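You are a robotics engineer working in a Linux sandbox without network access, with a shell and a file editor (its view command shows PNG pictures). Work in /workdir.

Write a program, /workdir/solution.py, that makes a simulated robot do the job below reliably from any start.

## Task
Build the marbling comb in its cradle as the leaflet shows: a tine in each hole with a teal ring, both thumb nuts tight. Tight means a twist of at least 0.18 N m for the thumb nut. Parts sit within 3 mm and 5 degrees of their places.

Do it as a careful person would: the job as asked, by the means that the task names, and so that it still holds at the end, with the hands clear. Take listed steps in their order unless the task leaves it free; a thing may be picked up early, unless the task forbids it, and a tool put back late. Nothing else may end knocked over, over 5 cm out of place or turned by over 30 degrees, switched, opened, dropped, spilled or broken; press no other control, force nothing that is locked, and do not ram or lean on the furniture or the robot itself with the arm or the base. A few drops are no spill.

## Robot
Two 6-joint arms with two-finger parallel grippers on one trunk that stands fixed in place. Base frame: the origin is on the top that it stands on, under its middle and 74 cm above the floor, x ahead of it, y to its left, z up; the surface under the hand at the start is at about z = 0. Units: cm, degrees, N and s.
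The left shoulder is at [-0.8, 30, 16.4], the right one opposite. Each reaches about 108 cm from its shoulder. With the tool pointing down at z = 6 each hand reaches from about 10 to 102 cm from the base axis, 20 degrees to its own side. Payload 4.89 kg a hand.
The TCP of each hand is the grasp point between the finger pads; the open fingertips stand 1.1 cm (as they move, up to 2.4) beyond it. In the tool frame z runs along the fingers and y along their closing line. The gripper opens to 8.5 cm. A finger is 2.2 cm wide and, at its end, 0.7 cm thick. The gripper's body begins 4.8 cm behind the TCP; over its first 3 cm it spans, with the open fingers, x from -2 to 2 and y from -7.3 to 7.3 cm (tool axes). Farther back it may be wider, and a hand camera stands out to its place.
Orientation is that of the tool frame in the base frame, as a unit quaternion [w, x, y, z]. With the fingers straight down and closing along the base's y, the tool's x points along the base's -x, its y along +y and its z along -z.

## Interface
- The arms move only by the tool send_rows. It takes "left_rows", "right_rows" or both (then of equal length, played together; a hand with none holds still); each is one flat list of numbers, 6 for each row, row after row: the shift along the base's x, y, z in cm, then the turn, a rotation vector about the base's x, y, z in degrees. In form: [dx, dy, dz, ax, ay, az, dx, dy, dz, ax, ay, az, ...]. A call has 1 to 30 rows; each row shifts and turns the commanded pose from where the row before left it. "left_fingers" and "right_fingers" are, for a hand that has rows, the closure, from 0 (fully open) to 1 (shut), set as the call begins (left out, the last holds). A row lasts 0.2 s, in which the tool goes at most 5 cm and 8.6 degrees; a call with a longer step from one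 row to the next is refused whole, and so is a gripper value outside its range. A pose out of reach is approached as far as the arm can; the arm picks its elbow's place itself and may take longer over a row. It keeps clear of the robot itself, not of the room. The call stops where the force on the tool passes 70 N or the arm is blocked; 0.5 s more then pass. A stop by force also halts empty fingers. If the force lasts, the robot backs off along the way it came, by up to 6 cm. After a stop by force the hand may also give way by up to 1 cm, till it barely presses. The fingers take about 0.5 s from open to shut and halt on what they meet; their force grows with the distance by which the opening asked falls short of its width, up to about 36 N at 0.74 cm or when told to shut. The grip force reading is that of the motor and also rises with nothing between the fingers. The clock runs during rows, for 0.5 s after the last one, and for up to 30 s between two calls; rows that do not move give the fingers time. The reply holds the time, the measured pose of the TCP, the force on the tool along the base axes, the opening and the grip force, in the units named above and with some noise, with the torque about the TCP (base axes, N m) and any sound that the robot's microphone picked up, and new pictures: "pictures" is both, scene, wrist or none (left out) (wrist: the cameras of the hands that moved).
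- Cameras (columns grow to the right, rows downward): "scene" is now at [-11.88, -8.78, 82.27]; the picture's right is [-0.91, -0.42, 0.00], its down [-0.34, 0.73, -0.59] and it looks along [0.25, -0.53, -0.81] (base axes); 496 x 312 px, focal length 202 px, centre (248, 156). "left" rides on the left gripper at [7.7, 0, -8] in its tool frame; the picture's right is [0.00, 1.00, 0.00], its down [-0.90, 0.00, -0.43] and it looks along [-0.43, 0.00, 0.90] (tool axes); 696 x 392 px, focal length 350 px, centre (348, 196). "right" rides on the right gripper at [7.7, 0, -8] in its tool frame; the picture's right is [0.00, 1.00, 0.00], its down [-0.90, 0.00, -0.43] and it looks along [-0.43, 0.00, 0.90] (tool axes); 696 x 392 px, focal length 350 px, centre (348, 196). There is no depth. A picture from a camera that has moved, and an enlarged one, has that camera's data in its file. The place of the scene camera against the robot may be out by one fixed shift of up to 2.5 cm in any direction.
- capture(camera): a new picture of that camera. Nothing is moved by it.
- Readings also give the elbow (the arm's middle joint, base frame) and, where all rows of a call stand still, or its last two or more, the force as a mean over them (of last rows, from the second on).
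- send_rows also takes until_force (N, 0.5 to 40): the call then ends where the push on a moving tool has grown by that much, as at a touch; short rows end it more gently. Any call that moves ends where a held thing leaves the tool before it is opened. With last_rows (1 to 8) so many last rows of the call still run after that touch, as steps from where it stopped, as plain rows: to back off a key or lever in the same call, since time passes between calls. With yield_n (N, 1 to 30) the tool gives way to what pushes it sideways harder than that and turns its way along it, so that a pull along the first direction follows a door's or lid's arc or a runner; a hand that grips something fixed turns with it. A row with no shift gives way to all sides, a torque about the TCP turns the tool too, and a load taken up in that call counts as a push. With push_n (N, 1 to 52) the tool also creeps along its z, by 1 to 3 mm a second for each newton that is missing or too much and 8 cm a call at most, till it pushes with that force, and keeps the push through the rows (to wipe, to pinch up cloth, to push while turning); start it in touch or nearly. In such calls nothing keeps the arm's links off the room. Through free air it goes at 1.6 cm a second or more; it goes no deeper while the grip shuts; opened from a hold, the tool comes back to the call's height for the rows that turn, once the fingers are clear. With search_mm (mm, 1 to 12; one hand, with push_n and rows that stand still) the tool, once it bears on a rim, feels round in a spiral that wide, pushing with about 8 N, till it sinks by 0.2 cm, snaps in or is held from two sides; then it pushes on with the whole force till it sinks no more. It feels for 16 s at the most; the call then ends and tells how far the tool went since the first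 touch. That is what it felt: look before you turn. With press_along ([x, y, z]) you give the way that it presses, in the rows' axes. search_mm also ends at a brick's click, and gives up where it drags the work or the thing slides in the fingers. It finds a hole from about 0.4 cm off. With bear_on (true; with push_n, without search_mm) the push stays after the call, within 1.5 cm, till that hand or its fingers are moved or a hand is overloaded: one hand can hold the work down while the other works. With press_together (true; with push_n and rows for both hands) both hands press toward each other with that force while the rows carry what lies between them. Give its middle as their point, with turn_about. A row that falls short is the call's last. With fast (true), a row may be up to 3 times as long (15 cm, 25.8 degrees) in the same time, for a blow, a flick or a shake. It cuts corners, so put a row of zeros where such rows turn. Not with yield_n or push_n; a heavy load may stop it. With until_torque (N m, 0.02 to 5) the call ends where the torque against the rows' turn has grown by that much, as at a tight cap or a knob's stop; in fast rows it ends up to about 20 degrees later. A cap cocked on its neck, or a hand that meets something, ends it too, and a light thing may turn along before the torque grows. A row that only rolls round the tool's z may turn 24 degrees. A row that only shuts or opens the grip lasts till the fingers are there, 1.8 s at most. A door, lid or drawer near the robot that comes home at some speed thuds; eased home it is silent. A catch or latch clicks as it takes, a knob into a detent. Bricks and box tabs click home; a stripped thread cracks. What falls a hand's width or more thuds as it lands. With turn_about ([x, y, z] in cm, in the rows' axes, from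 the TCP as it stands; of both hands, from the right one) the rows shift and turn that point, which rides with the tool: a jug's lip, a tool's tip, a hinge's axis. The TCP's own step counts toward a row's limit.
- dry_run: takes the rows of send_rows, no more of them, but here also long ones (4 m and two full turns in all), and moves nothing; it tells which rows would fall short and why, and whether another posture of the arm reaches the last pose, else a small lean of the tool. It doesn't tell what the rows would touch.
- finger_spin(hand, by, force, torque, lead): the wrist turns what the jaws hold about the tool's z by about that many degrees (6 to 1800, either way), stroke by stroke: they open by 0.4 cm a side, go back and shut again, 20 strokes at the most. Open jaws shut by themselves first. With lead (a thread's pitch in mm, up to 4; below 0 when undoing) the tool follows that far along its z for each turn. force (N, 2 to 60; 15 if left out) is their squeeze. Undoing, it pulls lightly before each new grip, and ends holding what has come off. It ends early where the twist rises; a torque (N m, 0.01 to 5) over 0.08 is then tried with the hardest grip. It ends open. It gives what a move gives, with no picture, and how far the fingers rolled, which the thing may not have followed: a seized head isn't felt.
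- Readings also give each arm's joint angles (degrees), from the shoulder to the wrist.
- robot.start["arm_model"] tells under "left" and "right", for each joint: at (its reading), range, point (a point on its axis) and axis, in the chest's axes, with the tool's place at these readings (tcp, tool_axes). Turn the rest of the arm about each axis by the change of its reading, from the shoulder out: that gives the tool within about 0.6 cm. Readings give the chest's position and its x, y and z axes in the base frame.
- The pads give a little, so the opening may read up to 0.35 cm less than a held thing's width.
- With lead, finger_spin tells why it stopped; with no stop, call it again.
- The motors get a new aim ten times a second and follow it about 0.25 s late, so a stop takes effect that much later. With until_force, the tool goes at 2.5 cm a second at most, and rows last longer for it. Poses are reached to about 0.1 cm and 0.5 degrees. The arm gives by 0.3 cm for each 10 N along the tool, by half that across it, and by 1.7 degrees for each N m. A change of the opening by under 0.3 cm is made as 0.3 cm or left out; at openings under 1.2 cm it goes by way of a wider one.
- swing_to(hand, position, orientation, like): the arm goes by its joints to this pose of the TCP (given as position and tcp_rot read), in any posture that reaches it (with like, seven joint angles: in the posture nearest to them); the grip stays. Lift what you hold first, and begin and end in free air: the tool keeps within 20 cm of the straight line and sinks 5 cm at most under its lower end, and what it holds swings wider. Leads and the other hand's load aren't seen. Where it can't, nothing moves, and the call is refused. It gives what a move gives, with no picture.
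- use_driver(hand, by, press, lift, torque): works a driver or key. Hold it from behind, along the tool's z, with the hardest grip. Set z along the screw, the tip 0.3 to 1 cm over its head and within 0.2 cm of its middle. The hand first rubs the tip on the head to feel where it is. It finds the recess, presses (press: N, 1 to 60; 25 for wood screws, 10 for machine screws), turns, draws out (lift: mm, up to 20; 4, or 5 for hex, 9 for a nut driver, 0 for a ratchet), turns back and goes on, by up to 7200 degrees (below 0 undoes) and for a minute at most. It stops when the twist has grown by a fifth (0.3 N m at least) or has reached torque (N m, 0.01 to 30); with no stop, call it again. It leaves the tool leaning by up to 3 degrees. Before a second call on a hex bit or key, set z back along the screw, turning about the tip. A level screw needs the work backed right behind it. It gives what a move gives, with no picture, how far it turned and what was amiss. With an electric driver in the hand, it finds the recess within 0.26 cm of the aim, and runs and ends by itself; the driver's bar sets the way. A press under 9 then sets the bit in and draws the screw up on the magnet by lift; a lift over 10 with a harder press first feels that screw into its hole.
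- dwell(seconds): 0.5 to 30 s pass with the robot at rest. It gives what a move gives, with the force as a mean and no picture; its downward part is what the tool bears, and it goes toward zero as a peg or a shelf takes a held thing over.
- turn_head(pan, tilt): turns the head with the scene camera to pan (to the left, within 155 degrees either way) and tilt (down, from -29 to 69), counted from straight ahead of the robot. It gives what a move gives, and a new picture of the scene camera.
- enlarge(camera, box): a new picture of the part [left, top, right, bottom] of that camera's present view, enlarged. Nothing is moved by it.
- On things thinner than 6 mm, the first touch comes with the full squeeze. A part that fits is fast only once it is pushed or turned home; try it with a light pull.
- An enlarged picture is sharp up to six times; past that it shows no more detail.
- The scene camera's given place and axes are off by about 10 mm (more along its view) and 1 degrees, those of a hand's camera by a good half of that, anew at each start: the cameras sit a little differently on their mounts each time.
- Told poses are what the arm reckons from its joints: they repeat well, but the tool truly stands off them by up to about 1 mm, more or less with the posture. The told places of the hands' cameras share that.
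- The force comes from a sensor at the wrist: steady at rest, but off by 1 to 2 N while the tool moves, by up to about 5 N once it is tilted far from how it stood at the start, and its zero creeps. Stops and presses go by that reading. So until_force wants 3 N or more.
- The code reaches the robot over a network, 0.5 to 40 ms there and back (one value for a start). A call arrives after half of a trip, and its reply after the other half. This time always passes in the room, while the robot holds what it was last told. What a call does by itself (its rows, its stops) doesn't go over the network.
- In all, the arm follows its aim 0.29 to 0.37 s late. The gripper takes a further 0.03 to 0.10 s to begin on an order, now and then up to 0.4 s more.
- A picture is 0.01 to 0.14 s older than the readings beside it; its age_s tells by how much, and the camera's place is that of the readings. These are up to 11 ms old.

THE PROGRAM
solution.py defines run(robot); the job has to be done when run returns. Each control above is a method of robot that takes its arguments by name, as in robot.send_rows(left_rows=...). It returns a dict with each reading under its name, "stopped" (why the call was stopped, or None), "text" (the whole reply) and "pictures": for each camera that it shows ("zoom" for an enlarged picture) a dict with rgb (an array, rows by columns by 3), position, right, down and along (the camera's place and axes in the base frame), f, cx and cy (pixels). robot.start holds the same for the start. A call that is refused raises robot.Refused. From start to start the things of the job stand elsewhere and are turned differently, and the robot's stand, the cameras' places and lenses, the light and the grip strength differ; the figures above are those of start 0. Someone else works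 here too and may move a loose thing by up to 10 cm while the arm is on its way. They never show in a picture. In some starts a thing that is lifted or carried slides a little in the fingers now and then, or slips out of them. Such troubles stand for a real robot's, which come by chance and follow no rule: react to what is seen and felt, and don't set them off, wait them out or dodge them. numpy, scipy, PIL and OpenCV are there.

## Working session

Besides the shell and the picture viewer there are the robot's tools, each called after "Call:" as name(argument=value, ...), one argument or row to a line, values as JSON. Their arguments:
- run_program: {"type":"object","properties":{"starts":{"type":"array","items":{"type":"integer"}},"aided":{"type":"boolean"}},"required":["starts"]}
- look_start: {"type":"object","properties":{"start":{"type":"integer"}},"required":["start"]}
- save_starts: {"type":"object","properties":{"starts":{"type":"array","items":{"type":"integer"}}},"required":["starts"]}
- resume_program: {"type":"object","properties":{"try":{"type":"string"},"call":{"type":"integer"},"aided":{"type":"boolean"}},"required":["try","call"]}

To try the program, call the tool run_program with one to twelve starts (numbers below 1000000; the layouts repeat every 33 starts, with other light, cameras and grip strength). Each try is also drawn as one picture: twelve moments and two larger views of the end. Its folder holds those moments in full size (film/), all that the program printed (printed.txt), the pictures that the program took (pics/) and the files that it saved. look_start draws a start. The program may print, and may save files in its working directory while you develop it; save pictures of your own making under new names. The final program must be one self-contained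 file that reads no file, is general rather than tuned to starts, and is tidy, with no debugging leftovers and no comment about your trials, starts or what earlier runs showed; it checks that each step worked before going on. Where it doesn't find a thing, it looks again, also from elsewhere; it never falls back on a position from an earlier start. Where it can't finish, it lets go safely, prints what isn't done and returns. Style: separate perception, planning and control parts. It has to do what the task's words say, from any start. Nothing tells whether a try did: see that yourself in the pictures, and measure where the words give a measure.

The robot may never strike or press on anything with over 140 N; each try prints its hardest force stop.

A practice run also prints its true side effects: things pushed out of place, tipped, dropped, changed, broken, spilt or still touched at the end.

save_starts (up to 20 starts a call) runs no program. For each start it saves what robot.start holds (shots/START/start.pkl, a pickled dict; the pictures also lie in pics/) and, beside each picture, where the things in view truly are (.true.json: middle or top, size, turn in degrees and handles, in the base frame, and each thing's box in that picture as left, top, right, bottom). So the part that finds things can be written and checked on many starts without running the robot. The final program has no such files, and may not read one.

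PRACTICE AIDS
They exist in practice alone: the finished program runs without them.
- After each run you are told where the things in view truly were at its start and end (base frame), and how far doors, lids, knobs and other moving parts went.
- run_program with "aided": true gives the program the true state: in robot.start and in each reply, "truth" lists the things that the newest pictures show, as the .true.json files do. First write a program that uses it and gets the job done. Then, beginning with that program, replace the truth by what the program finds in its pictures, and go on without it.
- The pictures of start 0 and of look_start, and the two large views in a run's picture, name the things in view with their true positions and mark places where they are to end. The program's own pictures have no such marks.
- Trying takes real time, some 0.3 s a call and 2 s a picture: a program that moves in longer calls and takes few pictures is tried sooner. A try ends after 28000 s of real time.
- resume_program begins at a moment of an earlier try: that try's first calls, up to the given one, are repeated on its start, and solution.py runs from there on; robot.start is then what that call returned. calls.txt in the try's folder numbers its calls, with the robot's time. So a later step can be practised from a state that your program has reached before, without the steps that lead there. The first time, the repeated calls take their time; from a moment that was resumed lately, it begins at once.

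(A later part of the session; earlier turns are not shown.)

Call:
resume_program(
  try="047_start418",
  call=461,
)

```text
start 418: the program ran to its end; ended at 767 s after 85 calls; force stops 0; side effects: none; picture: runs/050_start418/film.png
truly, at the start (base frame, cm): comb spine middle [33.7, -33.3, 2.4], turned -59.0 degrees; comb handle bar middle [35.1, -75.0, 1.8], turned 69.0 degrees; thumb nut middle [33.6, -51.0, 0.7], turned 31.0 degrees; tine holder middle [32.5, -7.8, 1.4], turned -129.0 degrees; comb leaflet middle [56.4, -37.8, 13.3], turned -90.0 degrees; tine holder middle [16.8, -69.5, 1.4], turned -83.0 degrees
truly, at the end (base frame, cm): comb spine middle [20.5, -41.0, 7.2], turned -90.0 degrees; comb tine middle [21.5, -42.5, 4.3], turned 165.0 degrees; comb tine middle [19.6, -33.5, 4.3], turned -144.0 degrees; comb tine middle [21.5, -36.5, 4.3], turned -147.0 degrees; comb tine middle [19.7, -45.5, 4.3], turned -45.0 degrees; comb tine middle [19.6, -39.5, 4.3], turned 168.0 degrees; comb tine middle [21.4, -48.5, 4.3], turned -76.0 degrees; comb handle bar middle [20.1, -12.0, 1.8], turned -120.0 degrees; thumb nut middle [33.6, -51.0, 0.7], turned 31.0 degrees; frame leaflet middle [51.9, 45.0, 13.3], turned -90.0 degrees; tine holder middle [32.5, -7.8, 1.4], turned -129.0 degrees; comb leaflet middle [56.4, -37.8, 13.3], turned -90.0 degrees; short frame bar middle [23.0, 27.1, 0.9], turned 3.0 degrees; tine holder middle [16.8, -69.5, 1.4], turned -83.0 degrees; short frame bar middle [23.0, 19.1, 0.9], turned -3.0 degrees
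[0] resume (np.float64(0.06999999999999673), '/workdir/runs/047_start418/snaps.pkl', (461, 'carry'))
[85] STOP tines set
[85] END 767.3 cpu 13
```

Call:
resume_program(
  try="047_start412",
  call=219,
)

```text
start 412: the program ran to its end; ended at 579 s after 178 calls; force stops 0; side effects: none; picture: runs/051_start412/film.png
truly, at the start (base frame, cm): comb spine middle [20.3, -20.5, 2.4], turned 9.0 degrees; comb tine middle [27.2, -4.7, 3.3], turned -56.0 degrees; comb tine middle [29.3, -8.1, 3.3], turned -56.0 degrees; comb tine middle [31.4, -11.5, 3.3], turned -56.0 degrees; comb tine middle [13.3, -64.3, 3.3], turned -94.0 degrees; comb tine middle [13.1, -68.3, 3.3], turned -94.0 degrees; comb tine middle [13.0, -72.3, 3.3], turned -94.0 degrees; comb handle bar middle [42.0, -81.6, 1.8], turned 70.0 degrees; thumb nut middle [30.8, -44.1, 0.7], turned -116.0 degrees; thumb nut middle [28.3, -61.2, 0.7], turned -3.0 degrees; tine holder middle [29.2, -8.1, 1.4], turned -58.0 degrees; tine holder middle [13.1, -68.3, 1.4], turned -92.0 degrees
truly, at the end (base frame, cm): comb spine middle [20.5, -41.0, 7.2], turned 90.0 degrees; comb tine middle [27.2, -4.7, 3.3], turned -56.0 degrees; comb tine middle [19.7, -33.5, 4.3], turned -75.0 degrees; comb tine middle [21.4, -36.5, 4.3], turned -74.0 degrees; comb tine middle [31.8, -36.5, 0.4], turned 177.0 degrees; comb tine middle [18.4, -11.9, 0.4], turned -89.0 degrees; comb handle bar middle [38.0, -34.2, 1.8], turned 90.0 degrees; thumb nut middle [30.8, -44.1, 0.7], turned -116.0 degrees; thumb nut middle [30.0, -28.1, 0.7], turned 27.0 degrees; tine holder middle [29.2, -8.1, 1.4], turned -58.0 degrees; comb leaflet middle [55.1, -46.8, 13.3], turned -89.0 degrees;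 tine holder middle [13.1, -68.3, 1.4], turned -92.0 degrees
[0] resume (np.float64(0.10000000000000142), '/workdir/runs/047_start412/snaps.pkl', (219, 'find'))
[51] Trying again, as the fingers missed the tine.
[76] Trying again, as the fingers missed the tine.
[178] STOP enough
[178] END 578.6 cpu 37
```

```bash
cd /workdir/dev; wc -l parts/*; ls /workdir/runs | tail -30; cat /workdir/runs/049_start416/trace.txt | tail -80
```

```text
   204 parts/10_geometry.py
   139 parts/20_robot.py
   333 parts/30_parts.py
   308 parts/40_perception.py
   100 parts/45_stock.py
    47 parts/46_checks.py
    76 parts/47_locate.py
   467 parts/50_planning.py
   224 parts/60_control.py
   654 parts/70_job.py
  2552 total
043_start332
043_start333
043_start334
043_start335
043_start336
043_start337
043_start338
043_start339
043_start340
043_start341
044_start330
044_start344
045_start339
046_start339
047_start408
047_start409
047_start410
047_start411
047_start412
047_start413
047_start414
047_start415
047_start416
047_start417
047_start418
047_start419
048_start409
049_start416
050_start418
051_start412
234 1189.9 send_rows l n1 d[0.0 0.0 0.0 0.0 0.0 0.0] {'left_fingers': 1.0} p[17.13 -25.62 12.9] F[-0.2 -0.7 0.9] T[0.09 -0.05 -0.01] o0.0 g29.6 
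235 1189.9 dry_run
236 1193.3 send_rows l n14 d[0.99 0.14 -0.05 -1.27 -9.47 -89.61]  p[18.04 -25.48 12.89] F[0.0 -0.4 0.1] T[0.03 -0.01 -0.01] o0.0 g29.7 
## 1193 drag left 2.9 [ 16.3 -25.9   0.7] [-2.3  3.9  0. ] 180
237 1197.7 send_rows l n9 d[0.08 0.0 -9.04 0.07 0.35 0.26] {'until_force': 5} p[18.12 -25.49 3.85] F[-0.1 -0.4 0.1] T[0.03 -0.03 -0.01] o0.0 g29.5 
238 1199.5 send_rows l n11 d[-0.0 0.01 -1.0 0.1 -0.06 -0.16] {'until_force': 3.0} p[18.15 -25.49 3.44] F[-0.3 -0.6 0.9] T[0.06 -0.07 0.0] o0.0 g30.2 TOUCH
239 1202.9 send_rows l n14 d[-2.25 3.9 0.0 0.0 0.0 0.0] {'until_force': 14} p[15.97 -21.59 3.47] F[0.0 -1.2 0.2] T[0.17 -0.02 -0.01] o0.0 g30.0 
240 1205.3 send_rows l n9 d[0.01 0.02 9.5 0.0 0.0 0.0]  p[15.92 -21.52 12.9] F[-0.2 -0.4 -0.8] T[0.03 -0.05 -0.02] o0.0 g29.1 
241 1206.4 send_rows l n1 d[0.0 0.0 0.0 0.0 0.0 0.0] {'left_fingers': 0.72} p[15.92 -21.52 12.9] F[-0.4 -0.5 -0.9] T[0.05 -0.07 -0.02] o2.39 g0.1 
242 1206.4 dry_run
243 1209.2 send_rows l n7 d[-2.52 3.03 10.04 7.55 1.89 -30.08]  p[13.44 -18.53 22.92] F[-0.3 -1.2 -0.7] T[0.15 -0.08 -0.03] o2.39 g0.1 
244 1209.2 capture
##    lead [ 16.2 -25.6   0.7] 0.89
245 1209.2 dry_run
246 1212.5 send_rows l n6 d[4.03 -6.62 -10.02 -0.2 -0.11 0.4]  p[17.47 -25.1 12.99] F[-0.3 -0.1 0.6] T[-0.02 -0.06 -0.02] o2.39 g0.1 
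247 1212.5 capture
248 1212.5 enlarge
249 1212.5 dry_run
250 1218.5 send_rows l n18 d[-0.18 -0.61 -0.09 -3.97 2.76 119.77]  p[17.16 -25.72 12.85] F[0.4 -0.1 0.3] T[0.01 0.04 -0.01] o2.39 g0.1 
251 1218.5 capture
252 1218.5 enlarge
##    tine shown [1.   0.98 0.02 0.   1.  ]
##    tine shown [1.   0.97 0.04 0.   0.9 ]
##    laid 0.0 78 0.95 83 True 0.95 1.0
##    located [ 16.32 -25.97   0.74] 83.5
253 1222.9 send_rows l n1 d[0.0 0.0 0.0 0.0 0.0 0.0] {'left_fingers': 1.0} p[17.16 -25.72 12.84] F[0.6 -0.1 0.1] T[0.0 0.09 -0.01] o0.0 g30.1 
254 1222.9 dry_run
255 1226.4 send_rows l n14 d[0.96 0.22 0.01 -1.38 -9.64 -89.59]  p[18.16 -25.47 12.87] F[-0.1 -0.9 0.1] T[0.11 -0.02 -0.02] o0.0 g29.2 
## 1226 drag left 2.8 [ 16.3 -26.    0.7] [-2.3  3.9  0. ] 180
256 1230.7 send_rows l n9 d[-0.04 -0.03 -9.02 -0.1 0.06 -0.25] {'until_force': 5} p[18.1 -25.55 3.88] F[-0.1 -1.2 0.5] T[0.15 -0.03 -0.02] o0.0 g29.6 
257 1232.6 send_rows l n11 d[0.02 0.05 -1.03 -0.1 0.06 0.1] {'until_force': 3.0} p[18.05 -25.48 3.44] F[-0.1 -0.2 0.7] T[0.03 -0.02 -0.01] o0.0 g29.3 TOUCH
258 1236.0 send_rows l n14 d[-2.25 3.9 0.0 0.0 0.0 0.0] {'until_force': 14} p[15.89 -21.55 3.4] F[0.3 -1.1 -0.3] T[0.14 0.03 -0.01] o0.0 g29.9 
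259 1238.4 send_rows l n9 d[-0.02 0.01 9.5 0.0 0.0 0.0]  p[15.89 -21.53 12.93] F[-0.3 -0.7 -0.6] T[0.08 -0.06 -0.03] o0.0 g29.7 
260 1239.5 send_rows l n1 d[0.0 0.0 0.0 0.0 0.0 0.0] {'left_fingers': 0.72} p[15.89 -21.53 12.92] F[-0.3 -0.8 -0.8] T[0.1 -0.04 -0.03] o2.39 g0.1 
261 1239.5 dry_run
262 1242.3 send_rows l n7 d[-2.49 3.0 10.02 7.39 2.03 -29.82]  p[13.41 -18.53 22.93] F[-0.1 -1.0 -0.4] T[0.13 -0.02 -0.02] o2.39 g0.1 
263 1242.3 capture
##    lead [ 16.3 -25.8   0.7] 0.97
264 1242.3 dry_run
265 1245.5 send_rows l n6 d[4.2 -6.71 -10.03 0.12 -0.23 -0.26]  p[17.63 -25.3 12.9] F[-0.1 0.1 0.2] T[-0.04 -0.03 -0.01] o2.39 g0.0 
266 1245.5 capture
267 1245.5 enlarge
268 1245.5 dry_run
269 1251.5 send_rows l n18 d[-0.47 -0.39 0.0 -4.02 2.53 120.08]  p[17.17 -25.61 12.89] F[-0.2 -0.6 0.4] T[0.08 -0.02 -0.02] o2.39 g0.0 
270 1251.5 capture
271 1251.5 enlarge
##    tine shown [1.   0.98 0.05 0.   0.98]
##    tine shown [1.   0.96 0.02 0.   1.  ]
##    laid 0.96 80 0.95 84 False 0.95 1.0
##    located [ 16.33 -26.     0.74] 83.5
272 1256.0 send_rows l n1 d[0.0 0.0 0.0 0.0 0.0 0.0] {'left_fingers': 1.0} p[17.16 -25.61 12.88] F[-0.2 -0.7 0.0] T[0.07 -0.03 -0.01] o0.0 g30.0 
273 1256.0 dry_run
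274 1259.6 send_rows l n15 d[0.97 0.08 -0.03 -1.28 -9.68 -89.95]  p[18.15 -25.55 12.88] F[-0.4 -0.6 0.1] T[0.06 -0.07 -0.01] o0.0 g29.5 
## 1260 drag left 2.7 [ 16.3 -26.    0.7] [-2.3  3.9  0. ] 180
275 1264.0 send_rows l n9 d[-0.02 0.02 -9.03 -0.04 0.16 0.0] {'until_force': 5} p[18.15 -25.55 3.87] F[-0.3 -0.5 0.4] T[0.06 -0.06 0.0] o0.0 g30.0 
276 1265.8 send_rows l n11 d[-0.02 0.02 -1.02 -0.14 0.21 -0.16] {'until_force': 3.0} p[18.12 -25.54 3.45] F[-0.2 -1.0 1.1] T[0.1 -0.04 -0.01] o0.0 g29.8 TOUCH
277 1269.2 send_rows l n14 d[-2.25 3.9 0.0 0.0 0.0 0.0] {'until_force': 14} p[15.91 -21.61 3.4] F[0.5 -1.2 0.8] T[0.15 0.04 -0.02] o0.0 g29.7 
278 1271.7 send_rows l n9 d[0.03 0.02 9.5 0.0 0.0 0.0]  p[15.9 -21.57 12.92] F[-0.3 -1.1 -0.2] T[0.13 -0.05 -0.02] o0.0 g29.8 
279 1272.7 send_rows l n1 d[0.0 0.0 0.0 0.0 0.0 0.0] {'left_fingers': 0.72} p[15.9 -21.57 12.92] F[-0.3 -0.9 -0.4] T[0.1 -0.06 -0.03] o2.39 g0.1 
280 1272.7 dry_run
281 1275.5 send_rows l n7 d[-2.48 3.01 10.02 7.54 1.73 -30.04]  p[13.41 -18.57 22.94] F[-0.1 -0.8 -0.3] T[0.11 -0.02 -0.04] o2.39 g0.1 
282 1275.5 capture
##    lead [ 16.4 -26.    0.7] 0.94
283 1275.5 dry_run
284 1278.9 send_rows l n6 d[4.19 -6.75 -10.04 0.45 -0.08 -0.01]  p[17.62 -25.35 12.94] F[-1.0 -0.1 0.6] T[-0.02 -0.14 -0.03] o2.39 g0.1 
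285 1278.9 capture
286 1278.9 enlarge
287 1278.9 dry_run
288 1284.8 send_rows l n18 d[-0.47 -0.28 -0.04 -4.68 2.33 120.0]  p[17.19 -25.6 12.9] F[0.3 -0.5 0.6] T[0.04 0.04 -0.03] o2.39 g0.0 
289 1284.8 capture
290 1284.8 enlarge
##    tine shown [1.   0.92 0.06 0.   1.  ]
##    tine shown [1.   0.92 0.06 0.   0.82]
##    laid 0.9 82 0.9 83 False 0.9 1.0
##    located [ 16.33 -25.98   0.74] 83.5
## A step failed, as no hand can carry the tine.
291 1284.8 dry_run
292 1290.9 send_rows l n19 d[26.86 54.2 23.77 2.71 -8.06 -29.21]  p[44.03 28.57 36.67] F[-0.4 -1.1 0.3] T[0.12 -0.07 -0.02] o2.39 g0.0 
## Not done: set the tines, lay the handle bar, start the nuts, tighten the nuts.
## END 1290.9 cpu 114
```

```bash
cd /workdir/dev; cat parts/70_job*
```

```text
# =============================================================================
# Job
# =============================================================================

TABLE = dots(np.arange(-8, 81, 4), np.arange(-108, 109, 4), 0)  # where things are looked for
PROBES = 0.16 * np.array([(0, 0), (1, 0), (-1, 0), (0, 1), (0, -1), (2, 0), (-2, 0), (1, 1), (-1, -1), (1, -1), (-1, 1),
                          (3, 0), (-3, 0)])  # where a part is offered, in turn: along the pads and across them
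RUN_DOWN = NUT_DOWN + 0.4 * PITCH  # so far a nut turns freely
WANTED_TWIST, LEAST_TWIST = 0.35, 0.22  # a nut is turned up to the one; the other has to do if the fingers slip
HOLDING_TWIST = 0.15  # so much a tight nut bears when it is tried the other way


class Mover:
    """Brings the arms to postures, one at a time, by planned routes that the robot has confirmed."""

    def __init__(self, body, planner):
        self.body, self.planner = body, planner

    def go(self, rig, joints, then=()):
        """Tells whether there was a way to the posture, and on through the further poses."""
        route = self.planner.route(rig, joints)
        if route is None or not self.body.can_follow(rig.side, route, then):
            print("   no way", route is None, self.body.state["text"][:250] if route is not None else joints.round())
            return False
        self.body.travel(rig.side, route)
        return True

    def empty(self, side):
        return Rig(side, self.body.opening(side))

    def park(self, side):
        rest = self.planner.rest.get(side)
        return rest is None or swing(self.body.joints(side), rest) < 3 or self.go(self.empty(side), rest)

    def prepare(self, side, opening=None):
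        """Gets the other arm out of this one's way, and sets this one's fingers."""
        if not (self.park(OTHER[side]) or self.park(side) and self.park(OTHER[side])):
            raise Failure(f"the {OTHER[side]} arm finds no way to its rest")
        if opening:
            self.body.open_to(side, opening)

    def look_at(self, points, distance, weights=None, sides=SIDES, unlike=()):
        weights = np.ones(len(points)) if weights is None else weights
        for farther in (1.0, 1.35, 1.8):
            for side, joints in self.planner.viewpoints(sides, points, weights, farther * distance, unlike)[:12]:
                self.prepare(side)
                if self.go(self.empty(side), joints):
                    return self.body.look(side)
        raise Failure("no camera can be brought to the place")


class Scout:
    """Finds the things and keeps the world true to the pictures."""

    def __init__(self, body, world, mover):
        self.body, self.world, self.mover = body, world, mover
        self.examined = None  # the thing that a search has just found

    def likely_places(self):
        """Weights for the table's points: high before the hands, low far from them."""
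        middle = np.mean([self.body.robot.start[side + "_position"] for side in SIDES], 0) * [0, 1, 0] + [28, 0, 0]
        weights = np.exp(-norm((TABLE - middle) / [32, 48, 1]) ** 4) + 0.02 * np.exp(-norm(TABLE - middle) / 60)
        return weights * np.all([norm(TABLE - arm.foot) > 9 for arm in ARMS.values()], 0)

    def survey(self):
        """Looks about till every part is found; then finds the cameras' mounts from closer looks."""
        stock, weights, followed = Stock(), self.likely_places(), []
        views = [self.body.look(side) for side in SIDES]
        for _ in range(16):
            for view in views:
                stock.add(view)
                self.world.things = stock.things()
                weights[view.sees(TABLE, self.world.boxes()) & (norm(TABLE - origin(view.pose)) < 75)] *= 0.15
            if len(self.world.things) == sum(WANTED.values()):
                break
            for box in self.world.boxes():
                weights[box.distance(TABLE) < 1] = 0
            hints = [hint for hint in stock.hints() if all(norm(hint[0] - done) > 3 for done in followed)]
            if hints and len(stock.views) > 3 + 2 * len(followed):
                followed.append(hints[0][0])
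                views = [self.mover.look_at(hints[0], 42)]
            else:
                views = [self.mover.look_at(TABLE, 50, weights)]
        else:
            raise Failure("not all parts were found")
        stock.calibrate(self.body.mounts)
        self.mover.planner.choose_rests()
        for side in sorted(SIDES, key=lambda side: side != views[-1].side):
            self.calibrate(stock, side)
        self.world.bare = stock.bare_table()
        for holder in self.world.all(HOLDER):
            self.world.things += [Thing(TINE, seat.local, holder) for seat in holder_seats(holder)]

    def calibrate(self, stock, side):
        things = [thing for thing in self.world.things if thing.kind.period == 180]
        points = [carry(thing.pose, oblong(*2 * thing.kind.boxes[0].half[:2], 2)) for thing in things]
        weights = np.repeat([3.0 if thing.kind is SPINE else 1.0 for thing in things], 4)
        views = []
        while len(views) < 5:
            views.append(self.mover.look_at(np.concatenate(points), 30, weights, [side], views))
            stock.add(views[-1])
            self.world.things = stock.things()
            doubt = stock.calibrate(self.body.mounts)[side]
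            print("   mount", side, self.body.mounts[side].round(2), round(doubt, 3))
            if len(views) > 1 and doubt < 0.05:
                return

    def others(self, thing):
        return self.world.boxes(but=[thing])

    def confirm(self, thing, view):
        """Fits a thing that stands loose anew, and fails if it is no longer about there."""
        before, found = thing.pose, refit(view, thing.kind, thing.pose, self.others(thing))
        if found is None and thing is self.examined:
            return
        if found is None:
            self.world.lose(thing, thing.middle())
        else:
            thing.put(found)
        if found is None or not same_place(thing.kind, before, found, 1.0):
            raise Moved(f"the {thing.kind.name} is not where it was")

    def as_seen(self, views, seat, guess, boxes=()):
        """The seat's pose by these pictures of its base, which takes out their camera's own small errors."""
        if seat.base is None:
            return guess
        base = fit(views, seat.base.kind, guess @ inverse(seat.local), 0.3, NEARLY_KNOWN,
                   self.others(seat.base) + list(boxes), seat.local @ shift(z=seat.depth))
        print("   base", round(base.shown, 2), round(base.in_view, 2), step_between(guess, base.pose @ seat.local).round(2))
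        return base.pose @ seat.local if base.shown > 0.5 else guess

    def sits(self, part, view):
        """Whether the picture shows the part where the world has it."""
        pose = self.as_seen([view], Seat(part.base, part.local), part.pose)
        if part.base is None:
            found = refit(view, part.kind, pose, self.others(part))
            print("   lies", found is not None and step_between(pose, found).round(2))
            part.put(pose if found is None else found)
            return found is not None
        if part.kind is TINE:
            return shows_tine(view, pose, self.others(part))
        found = fit([view], part.kind, pose, 0.5, ANY_WAY * (1 if part.kind.period else 0.2), self.others(part))
        ends = [(x * part.kind.size * 0.8, 0, 0) for x in (-1, 1)] if part.kind.period else [(0, 0, 0.7)]
        off = carry(found.pose, ends) - carry(pose, ends)
        print("   seated", round(found.shown, 2), round(found.in_view, 2), step_between(pose, found.pose).round(2), off.round(2).ravel())
        return found.shown > 0.55 and norm(off).max() < 0.75 and np.abs(off[:, 2]).max() < 0.4

    def inspect(self, parts):
        """Those of the parts that do not show in their seats, from any of three sides."""
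        points, views = np.concatenate([carry(part.pose, part.kind.solids[0].corners) for part in parts]), []
        while parts and len(views) < 3:
            views.append(self.mover.look_at(points, 26, unlike=views))
            parts = [part for part in parts if not self.sits(part, views[-1])]
        return parts

    def read_rings(self, spine):
        points, views = carry(spine.pose, vec(*np.transpose(HOLES), SPINE_TOP)), []
        while len(views) < 4:
            views.append(self.mover.look_at(points, 24, unlike=views))
            found = fit(views[-1:], SPINE, spine.pose, 0.4, NEARLY_KNOWN, self.others(spine))
            if holes := ringed_holes(views[-1], Thing(SPINE, found.pose)):
                return holes
        raise Failure("the rings could not be read")

    def find(self, part, seats, near):
        """Finds a part whose place is in doubt: near that point, in one of the seats or else lying about."""
        self.world.lose(part, near)
        for supposed in [Thing(part.kind, seat.local, seat.base) for seat in seats
                         if seat.base and norm((origin(seat.pose) - near)[:2]) < 6]:
            points = carry(supposed.pose, part.kind.solids[0].corners)
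            with self.world.supposing(added=[supposed]):
                sits = self.sits(supposed, self.mover.look_at(points, 24))
            if sits:
                self.world.place(part, supposed.base, supposed.local)
                break
        self.search()

    def search(self):
        """Finds the lost things again."""
        for thing, near in list(self.world.lost.items()):
            with self.world.supposing(without=[other for other in self.world.things if other.base is thing]):
                pose = self.hunt(thing.kind, near)
            self.world.place(thing, None, pose)
            self.examined = thing

    def hunt(self, kind, near):
        """Looks round that point and then farther off; the weaker a lead, the later it is followed."""
        cells, boxes = near * [1, 1, 0] + dots(*[np.arange(-45, 46, 2.5)] * 2, 0.6), self.world.boxes()
        gaps = [box.distance(cells) for box in boxes] + [norm(cells - arm.foot) - 7 for arm in ARMS.values()]
        cells = cells[np.min(gaps, 0) > 0.3]
        weights, views, pool, refuted = np.exp(-norm((cells - near)[:, :2]) / 9), [], [], []
        for least in np.linspace(0.72, 0.35, 20):
            views = views[-1:] + [self.mover.look_at(cells, 30 + kind.size, weights, unlike=views[-1:])]
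            weights[views[-1].sees(cells, boxes) & (norm(cells - origin(views[-1].pose)) < 48 + kind.size)] *= 0.2
            pool += [(score - norm(kind.middle(guess) - near) / 200, guess)
                     for guess, score in leads(views[-1], kind, self.world.things)]
            for score, guess in sorted(pool, key=lambda lead: -lead[0]):
                if score > least and all(norm(kind.middle(guess) - place) > 2 for place in refuted):
                    print("   lead", kind.middle(guess).round(1), round(score, 2))
                    if (pose := self.examine(kind, guess)) is not None:
                        return pose
                    refuted.append(kind.middle(guess))
        raise Failure(f"the {kind.name} was not found again")

    def examine(self, kind, guess):
        """The pose of a thing that lies about there, if close pictures from two or three sides show one."""
        views, close_ups = [], []
        while len(views) < 3:
            points = kind.corners(guess)[::5]
            try:
                views.append(self.mover.look_at(points, 21 + kind.size / 2, unlike=views))
            except Failure:
                return None
            close_ups.append(self.body.magnify(views[-1].side, views[-1], np.concatenate([points - 1, points + 1])))
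            if len(views) > 1 and (pose := locate(views, close_ups, kind, guess, self.world.boxes())) is not None:
                print("   located", kind.middle(pose).round(2), round(tilt_of(pose), 1))
                return None if all(in_conflict(kind, pose, view, self.world.things) for view in views) else pose
            again = [lead for lead in leads(views[-1], kind, self.world.things)
                     if norm(kind.middle(lead[0]) - kind.middle(guess)) < 2 + kind.size / 3]
            if not again and len(views) > 1:
                return None
            guess = max(again, key=lambda lead: lead[1], default=[guess])[0]
        return None


class Carrier:
    """Takes parts and puts them in their seats."""

    def __init__(self, body, world, planner, mover, scout):
        self.body, self.world, self.planner, self.mover, self.scout = body, world, planner, mover, scout

    def bring(self, part, seat):
        """Gets the part into the seat, by way of a stop-over if need be."""
        patience = STOP_OVER_COST
        for _ in range(8):
            if self.world.occupant(seat) is part:
                return
            self.clear_way(part)
            if self.carry(part, self.planner.options(part, seat, patience)):
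                patience = np.inf
        raise Failure(f"the {part.kind.name} could not be put in its place")

    def clear_way(self, part):
        """Makes room for a hand at the part: loose things are moved aside, or a tine is drawn into the open."""
        for _ in range(5):
            if self.planner.can_take(part, part.kind.holds):
                return
            for thing in self.planner.blockers(part):
                if moves := self.planner.stop_overs(thing, [Seat(None, thing.pose)]):
                    self.carry(thing, moves)
                    break
            else:
                if not (part.kind is TINE and part.base is None and self.drag(part)):
                    return

    def drag(self, tine):
        """Tells whether a hand could get to the tine; it is then looked for anew."""
        body = self.body
        for drag in self.planner.drags(tine)[:12]:
            side, end = drag.side, shift(*drag.way) @ drag.tool
            self.mover.prepare(side)
            body.set_fingers(side, 0)
            if self.mover.go(self.mover.empty(side), ARMS[side].joints(drag.tool @ shift(z=-STAND_OFF)),
                             [drag.tool, end, end @ shift(z=-STAND_OFF)]):
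                break
        else:
            return False
        print(f"{body.state['time']:.0f} drag", side, round(drag.cost, 1), tine.middle().round(1), drag.way.round(1), round(tilt_of(drag.tool)))
        try:
            if not body.glide(side, drag.tool, 0.3, until_force=5):
                body.settle(side, drag.tool, 0.1)
                body.lower(side, shift(z=-1.0) @ drag.tool, 0.6, 3.0)
            body.glide(side, shift(*drag.way) @ body.pose(side), 0.08, until_force=14)
        except Dropped:  # it was only ever under the fingers
            pass
        body.glide(side, shift(z=0.5) @ body.pose(side) @ shift(z=-STAND_OFF), 0.3)
        self.mover.prepare(side, TINE.holds[0].opening)
        self.scout.find(tine, [], tine.middle() + drag.way / 2)
        return True

    def carry(self, part, moves):
< truncated lines 282-350 >
...eturn False

    def take(self, part, rig, grip):
        body, side, kind = self.body, rig.side, part.kind
        for back in (5.0, 0.0):
            view = body.look(side)
            self.scout.confirm(part.base or part, view)
            pose = self.scout.as_seen([view], Seat(part.base, part.local), part.pose)
            if kind is TINE and part.base and shows_tine(view, pose, self.scout.others(part)) is False:
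                raise Failure("the tine did not show in its holder")
            tool = pose @ grip
            touched = body.glide(side, tool @ shift(z=-back), 0.3, **({} if back else {"until_force": 7}))
            if touched and norm(origin(body.pose(side)) - origin(tool)) > 0.3:
                raise Failure(f"the fingers met something on their way to the {kind.name}")
        self.scout.examined = None
        body.settle(side, shift(z=0.12) @ body.pose(side) if touched else tool)
        if rig.hold.lowest < 0.2:  # the pads ride up over so low a part, unless they reach right down to the table
            body.lower(side, shift(z=-0.6) @ tool, 0.0, 3.0)
        body.set_fingers(side, 0)
        if not body.holds(side, rig.hold):
            raise Failure(f"the fingers missed the {kind.name}")
        rig.held = inverse(body.pose(side)) @ pose
        self.world.lose(part, part.middle())
        body.glide(side, shift(z=lift_for(part)) @ body.pose(side), 0.25)

    def sight(self, rig, seat=None, seat_pose=None):
        """Looks where the part sits in the fingers; given a seat, also gives where that is."""
        body, side, kind = self.body, rig.side, rig.kind
        if not body.holds(side, rig.hold):
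            raise Dropped(f"the {kind.name} slipped from the {side} hand")
        if not rig.hold.usual:
            return seat_pose
        views, tool = [body.look(side)], body.pose(side)
        if not kind.period:
            points = [kind.corners(tool @ rig.held)] + ([carry(seat_pose, circle(1.2, seat.depth))] if seat else [])
            views.append(body.magnify(side, views[0], np.concatenate(points)))
        found = fit_held(views[-1], kind, tool, rig.held)
        print("   held", round(found.shown, 2), round(found.in_view, 2), (step_between(rig.held, inverse(tool) @ found.pose)).round(2))
        if found.shown > 0.5:
            rig.held = inverse(tool) @ found.pose
        return self.scout.as_seen(views, seat, seat_pose, Thing(kind, tool @ rig.held).boxes()) if seat else seat_pose

    def hover(self, rig, seat):
        """Brings the held part over its seat; gives its turn and fall there, and the seat's pose as seen."""
        arm = ARMS[rig.side]
        for turned, fall in self.planner.puts(rig, seat)[:8]:
            down = shift(z=fall) @ seat.pose @ turned
            over = shift(z=seat.depth + HOVER) @ down
            beside = [shift(z=4) @ over @ shift(y=y) for y in (6, -6) if rig.kind.period and seat.base]
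            beside.sort(key=lambda pose: -self.planner.room(rig, arm.joints(pose @ inverse(rig.held)))[0])
            for first in beside + [over]:
                tools = np.array([first, over, down]) @ inverse(rig.held)
                joints = arm.joints(tools[0])
                if (self.planner.room(rig, joints) >= CLOSE).all() and self.mover.go(rig, joints, tools[1:]):
                    return turned, fall, self.sight(rig, seat, seat.pose)
        raise Failure(f"the {rig.kind.name} cannot be brought over its place")

    def put(self, part, rig, seat):
        """Lowers the held part into the seat; if it meets an edge, it is offered again a little to the side."""
        body, side, kind = self.body, rig.side, rig.kind
        self.sight(rig)
        turned, fall, target = self.hover(rig, seat)
        entry = seat.depth - fall
        for along, across in PROBES if seat.depth else PROBES[:1]:
            closing = unit(body.pose(side)[:3, 1] * [1, 1, 0])
            probe = shift(*(along * np.cross(closing, UP) + across * closing + fall * UP))
            for _ in range(3):
                tool = probe @ target @ turned @ inverse(rig.held)
                body.settle(side, shift(z=entry + 1.5) @ tool)
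                target = self.sight(rig, None if kind.period else seat, target)
                tool, before = probe @ target @ turned @ inverse(rig.held), tool
                if norm(origin(tool @ rig.held) - origin(before @ rig.held)) < 0.15:
                    break
            body.settle(side, shift(z=entry + 1.5) @ tool)
            press = 0.0 if fall else 0.15
            short = body.lower(side, shift(z=-press) @ tool, entry + press, kind.touch) - press
            print("   lowered", along, across, round(short, 2), body.wrench(side)[0])
            if short < (max(0.3, entry / 2, entry - 1.2) if seat.depth else 1.2):
                break
            body.glide(side, shift(z=1.5) @ body.pose(side), 0.3)
        else:
            raise Failure(f"the {kind.name} does not go into its place")
        if kind is TINE and not seat.base:  # it rolls at the least push, so it is to come to rest between the pads
            body.set_fingers(side, rig.hold.width + 0.45)
            body.call("dwell", seconds=1.5)
        self.world.place(part, seat.base, seat.local @ turned if kind.period else seat.local)


class Tightener:
    """Screws the nuts down in strokes, turning the hand about the stud."""

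    def __init__(self, body, world, planner, mover):
        self.body, self.world, self.planner, self.mover = body, world, planner, mover

    def approach(self, nut, stroke):
        self.mover.prepare(stroke.side, NUT.holds[0].opening)
        angles = stroke.arc * np.array([4, 3, 2, 1, 0, 2, 4, 5, 6, 7, 8]) / 8
        tools = shift(*origin(nut.pose)) @ turn(z=-angles) @ stroke.grip
        stand_off = ARMS[stroke.side].joints(tools[0] @ shift(z=-STAND_OFF))
        return self.mover.go(self.mover.empty(stroke.side), stand_off, tools)

    @contextmanager
    def at(self, seat):
        """Brings a hand to the nut on that stud, and takes it away again afterwards."""
        body, nut = self.body, self.world.occupant(seat)
        stroke = next((stroke for stroke in self.planner.strokes(seat)[:12] if self.approach(nut, stroke)), None)
        if stroke is None:
            raise Failure("no hand can turn the nut")
        side = stroke.side
        print(f"{body.state['time']:.0f} screw", side, stroke.arc, round(stroke.cost, 1))
        view = body.magnify(side, body.look(side), carry(nut.pose, circle(2.0, 0.7)))
        found = fit([view], NUT, nut.pose, 0.3, NEARLY_KNOWN, self.world.boxes(but=[nut]))
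        print("   nut", round(found.shown, 2), step_between(nut.pose, found.pose).round(2))
        crank = Crank(body, stroke, nut, origin(found.pose if found.shown > 0.6 else nut.pose)[:2])
        try:
            if body.glide(side, crank.tool(crank.angle), 0.3, until_force=8):
                raise Failure("the fingers met something on their way to the nut")
            yield crank
        finally:
            crank.let_go()
            middle = shift(z=max(body.pose(side)[2, 3] - crank.tool(0)[2, 3], 0)) @ crank.tool(stroke.arc / 2)
            body.glide(side, middle)
            body.glide(side, middle @ shift(z=-STAND_OFF), 0.3)

    @staticmethod
    def spin(crank):
        """Spins the nut down to just over the bar, in whole strokes."""
        while (left := FACE * np.round((crank.nut.local[2, 3] - RUN_DOWN) / PITCH * 360 / FACE)) > 0:
            crank.take_hold()
            crank.turn_to(min(crank.arc, left))

    @staticmethod
    def wind(crank, arc):
        """Turns the nut on till it takes the wanted twist, or till the pads ride over its corners twice running."""
        twists, slips = [0.0, 0.0], 0
        for _ in range(int(6 * 360 / arc)):
            crank.take_hold()
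            first, openings = len(twists), [crank.body.opening(crank.side)]
            for twist in crank.steps(arc, STEP):
                twists.append(twist)
                openings.append(crank.body.opening(crank.side))
                if np.mean(twists[-3:]) >= WANTED_TWIST:
                    print("   wound", np.round(twists[first:], 2), openings)
                    return
            print("   steps", np.round(twists[first:], 2), openings)
            slips = slips + 1 if np.ptp(openings) > 0.09 and max(twists[first:]) >= LEAST_TWIST else 0
            if slips == 2:
                return
        raise Failure("the nut does not get tight")

    @staticmethod
    def holds(crank, arc):
        """Whether the nut resists being undone; one that is only jammed on a tipped bar does not."""
        crank.take_hold(arc)
        twists = [0.0]
        for twist in crank.steps(0, 0.6 * STEP):
            twists.append(twist)
            if -np.mean(twists[-2:]) >= HOLDING_TWIST:
                print("   holds", np.round(twists, 2))
                return True
        print("   holds not", np.round(twists, 2))
        return False

    def run_down(self, seat):
        with self.at(seat) as crank:
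            self.spin(crank)

    def tighten(self, seat):
        """Tells whether the nut, turned as far as it goes, also holds."""
        with self.at(seat) as crank:
            self.spin(crank)
            arc = min(crank.arc, FACE)
            crank.tare(arc)
            self.wind(crank, arc)
            holds = self.holds(crank, arc)
            self.wind(crank, arc)
            crank.nut.local = shift(z=NUT_DOWN - crank.nut.local[2, 3]) @ crank.nut.local
            return holds

    def slacken(self, seat):
        with self.at(seat) as crank:
            for _ in range(2):
                crank.take_hold(min(crank.arc, FACE))
                crank.turn_to(0)


class Job:
    def __init__(self, robot):
        self.body, self.world = Body(robot), World()
        self.planner = Planner(self.body, self.world)
        self.mover = Mover(self.body, self.planner)
        self.scout = Scout(self.body, self.world, self.mover)
        self.carrier = Carrier(self.body, self.world, self.planner, self.mover, self.scout)
        self.tightener = Tightener(self.body, self.world, self.planner, self.mover)
        self.holes = None

    @property
    def spine(self):
        return self.world.all(SPINE)[0]

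    def fetch_far_parts(self):
        """The comb will stand in the way of an arm's shoulder; parts out of reach by then are fetched first."""
        cradle = self.world.all(CRADLE)[0]
        spine = Thing(SPINE, spine_seat(cradle).local, cradle)
        bar = Thing(BAR, bar_seat(spine).local, spine)
        nuts = [Thing(NUT, seat.local, spine) for seat in nut_seats(spine)]
        for part in self.world.all(BAR):
            self.fetch(part, [bar_seat(spine)], [spine])
        for part in self.world.all(NUT):
            self.fetch(part, nut_seats(spine), [spine, bar], nuts)
        for part in self.world.all(TINE):
            self.fetch(part, tine_seats(spine, [HOLES[0], HOLES[-1]]), [spine])

    def fetch(self, part, seats, built, its_like=()):
        """Sees to it that the part can be taken to the seats, once those parts and its like are built in."""
        fetched = False
        for _ in range(6):
            with self.world.supposing_built([*built, *its_like]), self.world.supposing(without=self.world.all(TINE)):
                if self.planner.can_take(part) and (fetched or self.planner.in_reach(part.middle())):
                    return
            self.carrier.clear_way(part)
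            moves = self.planner.stop_overs(part, seats, built) or self.planner.rescues(part, seats, built)
            if not moves:
                return
            fetched = self.carrier.carry(part, moves)

    def fill(self, seats, kind):
        """Puts a part of that kind into each of the spine's seats that is empty."""
        while empty := [seat for seat in seats if not self.world.occupant(seat)]:
            loose = [part for part in self.world.all(kind) if part.base is not self.spine]
            self.carrier.bring(*self.planner.pairs(loose, empty)[0])

    def seat_spine(self):
        self.carrier.bring(self.spine, spine_seat(self.world.all(CRADLE)[0]))

    def set_tines(self):
        self.holes = self.holes or self.scout.read_rings(self.spine)
        seats = tine_seats(self.spine, self.holes)
        if len(seats) > len(self.world.all(TINE)):
            raise Failure("there are more rings than tines")
        self.fill(seats, TINE)
        if astray := self.scout.inspect([self.world.occupant(seat) for seat in seats]):
            self.world.lose(astray[0], astray[0].middle())
            raise Failure("a tine was not in its hole")

    def lay_bar(self):
        self.carrier.bring(self.world.all(BAR)[0], bar_seat(self.spine))

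    def studs(self):
        """The nuts' seats, first the one at which a hand has the least room."""
        return sorted(nut_seats(self.spine),
                      key=lambda seat: -min([stroke.cost for stroke in self.planner.strokes(seat)], default=0))

    def start_nuts(self):
        """The easy nut goes down to just over the bar, so that the other one cannot tip it."""
        studs = self.studs()
        self.fill(studs, NUT)
        self.tightener.run_down(studs[1])

    def tighten_nuts(self):
        """A nut that does not hold is jammed by the other one, through the bar; that one is eased for a while."""
        studs = self.studs()
        loose, easings = list(studs), 0
        while loose:
            if self.tightener.tighten(loose[0]) or easings == 2:
                del loose[0]
            else:
                loose[1:], easings = [seat for seat in studs if seat is not loose[0]], easings + 1
                self.tightener.slacken(loose[1])
        if astray := self.scout.inspect(self.world.all(BAR) + self.world.all(NUT)):
            raise Failure(f"a {astray[0].kind.name} does not show in its place")

    def steps(self):
        return {"find the parts": self.scout.survey, "fetch the far parts": self.fetch_far_parts,
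                "seat the spine": self.seat_spine, "set the tines": self.set_tines, "lay the handle bar": self.lay_bar,
                "start the nuts": self.start_nuts, "tighten the nuts": self.tighten_nuts}

    def succeeds(self, step):
        for _ in range(3):
            try:
                self.scout.search()
                step()
                return True
            except Failure as failure:
                print(f"A step failed, as {failure}.")
        return False

    def clear_hands(self):
        for side in SIDES * 2:
            try:
                self.mover.park(side)
            except Failure as failure:
                print(f"The {side} arm is not at rest, as {failure}.")


def run(robot):
    job = Job(robot)
    left = job.steps()
    for name, step in job.steps().items():
        if not job.succeeds(step):
            break
        del left[name]
    job.clear_hands()
    print(f"Not done: {', '.join(left)}." if left else "The comb is built and both nuts are tight.")
```

```bash
cd /workdir/dev; sed -n 280,352p parts/70_job.py
```

```text
    def carry(self, part, moves):
        """Makes the first of the moves that the robot can make, and tells whether it went as planned.

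        If not, the part is left lying and the world knows where.
        """
        for move in moves:
            if self.approach(part, move):
                break
            self.planner.failed.append((part, move))
        else:
            raise Failure(f"no hand can carry the {part.kind.name}")
        print(f"{self.body.state['time']:.0f} carry", part.kind.name, move.side, part.kind.holds.index(move.hold), round(move.cost, 1), origin(part.pose).round(1), origin(move.seat.pose).round(1))
        rig, source = Rig(move.side, move.hold.width, move.hold), Seat(part.base, part.local)
        try:
            self.take(part, rig, move.grip)
            self.put(part, rig, move.seat)
            self.let_go(rig)
        except Failure as failure:
            print(f"Trying again, as {failure}.")
            if not isinstance(failure, (Dropped, Moved)):
                self.planner.failed.append((part, move))
            self.recover(part, rig, [move.seat, source])
            return False
        if not self.scout.sits(part, self.body.look(rig.side)):
            self.scout.find(part, [Seat(part.base, part.local)], part.middle())
        return True

    def recover(self, part, rig, seats):
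        """Empties the hand and finds the part, which may have fallen into one of the seats."""
        if self.body.holds(rig.side, rig.hold):
            self.put_away(part, rig)
        near = origin(self.body.pose(rig.side))
        self.let_go(rig)
        if part in self.world.things:
            self.scout.search()
            seats, near = [Seat(part.base, part.local)], part.middle()
        self.scout.find(part, seats, near)

    def put_away(self, part, rig):
        """Sets the held part down in a free place on the table, lying at rest or else as it was taken."""
        near = origin(self.body.pose(rig.side))
        seats = self.planner.table_seats(part, near) + self.planner.table_seats(part, near, [rig.hold.lie])
        for seat in islice((seat for seat in seats if self.planner.puts(rig, seat)), 4):
            try:
                return self.put(part, rig, seat)
            except Dropped:
                return
            except Failure as failure:
                print(f"Trying elsewhere, as {failure}.")
        tool = self.body.pose(rig.side)
        self.body.glide(rig.side, shift(z=-tool[2, 3]) @ tool, 0.1, until_force=5)

    def let_go(self, rig):
        self.body.set_fingers(rig.side, rig.hold.opening)
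        self.body.glide(rig.side, self.body.pose(rig.side) @ shift(z=-STAND_OFF), 0.3)

    def approach(self, part, move):
        """Goes to the stand-off over the part, if the robot confirms both ends of the move."""
        side, seat, arm = move.side, move.seat, ARMS[move.side]
        self.mover.prepare(side, move.hold.opening)
        with self.world.supposing(without=[part]):
            places = self.planner.puts(Rig(side, move.hold.width, move.hold, inverse(move.grip)), seat)[:2]
        for tool in [shift(z=fall) @ seat.pose @ turned @ move.grip for turned, fall in places]:
            route = self.planner.route(self.mover.empty(side), arm.joints(shift(z=seat.depth + HOVER) @ tool))
            if route is not None and self.body.can_follow(side, route, [tool, tool @ shift(z=-STAND_OFF)]):
                tool = part.pose @ move.grip
                return self.mover.go(self.mover.empty(side), arm.joints(tool @ shift(z=-STAND_OFF)),
                                     [tool, shift(z=lift_for(part)) @ tool])
            print("   put not confirmed", route is None, self.body.state["text"][:250])
        return False

    def take(self, part, rig, grip):
```

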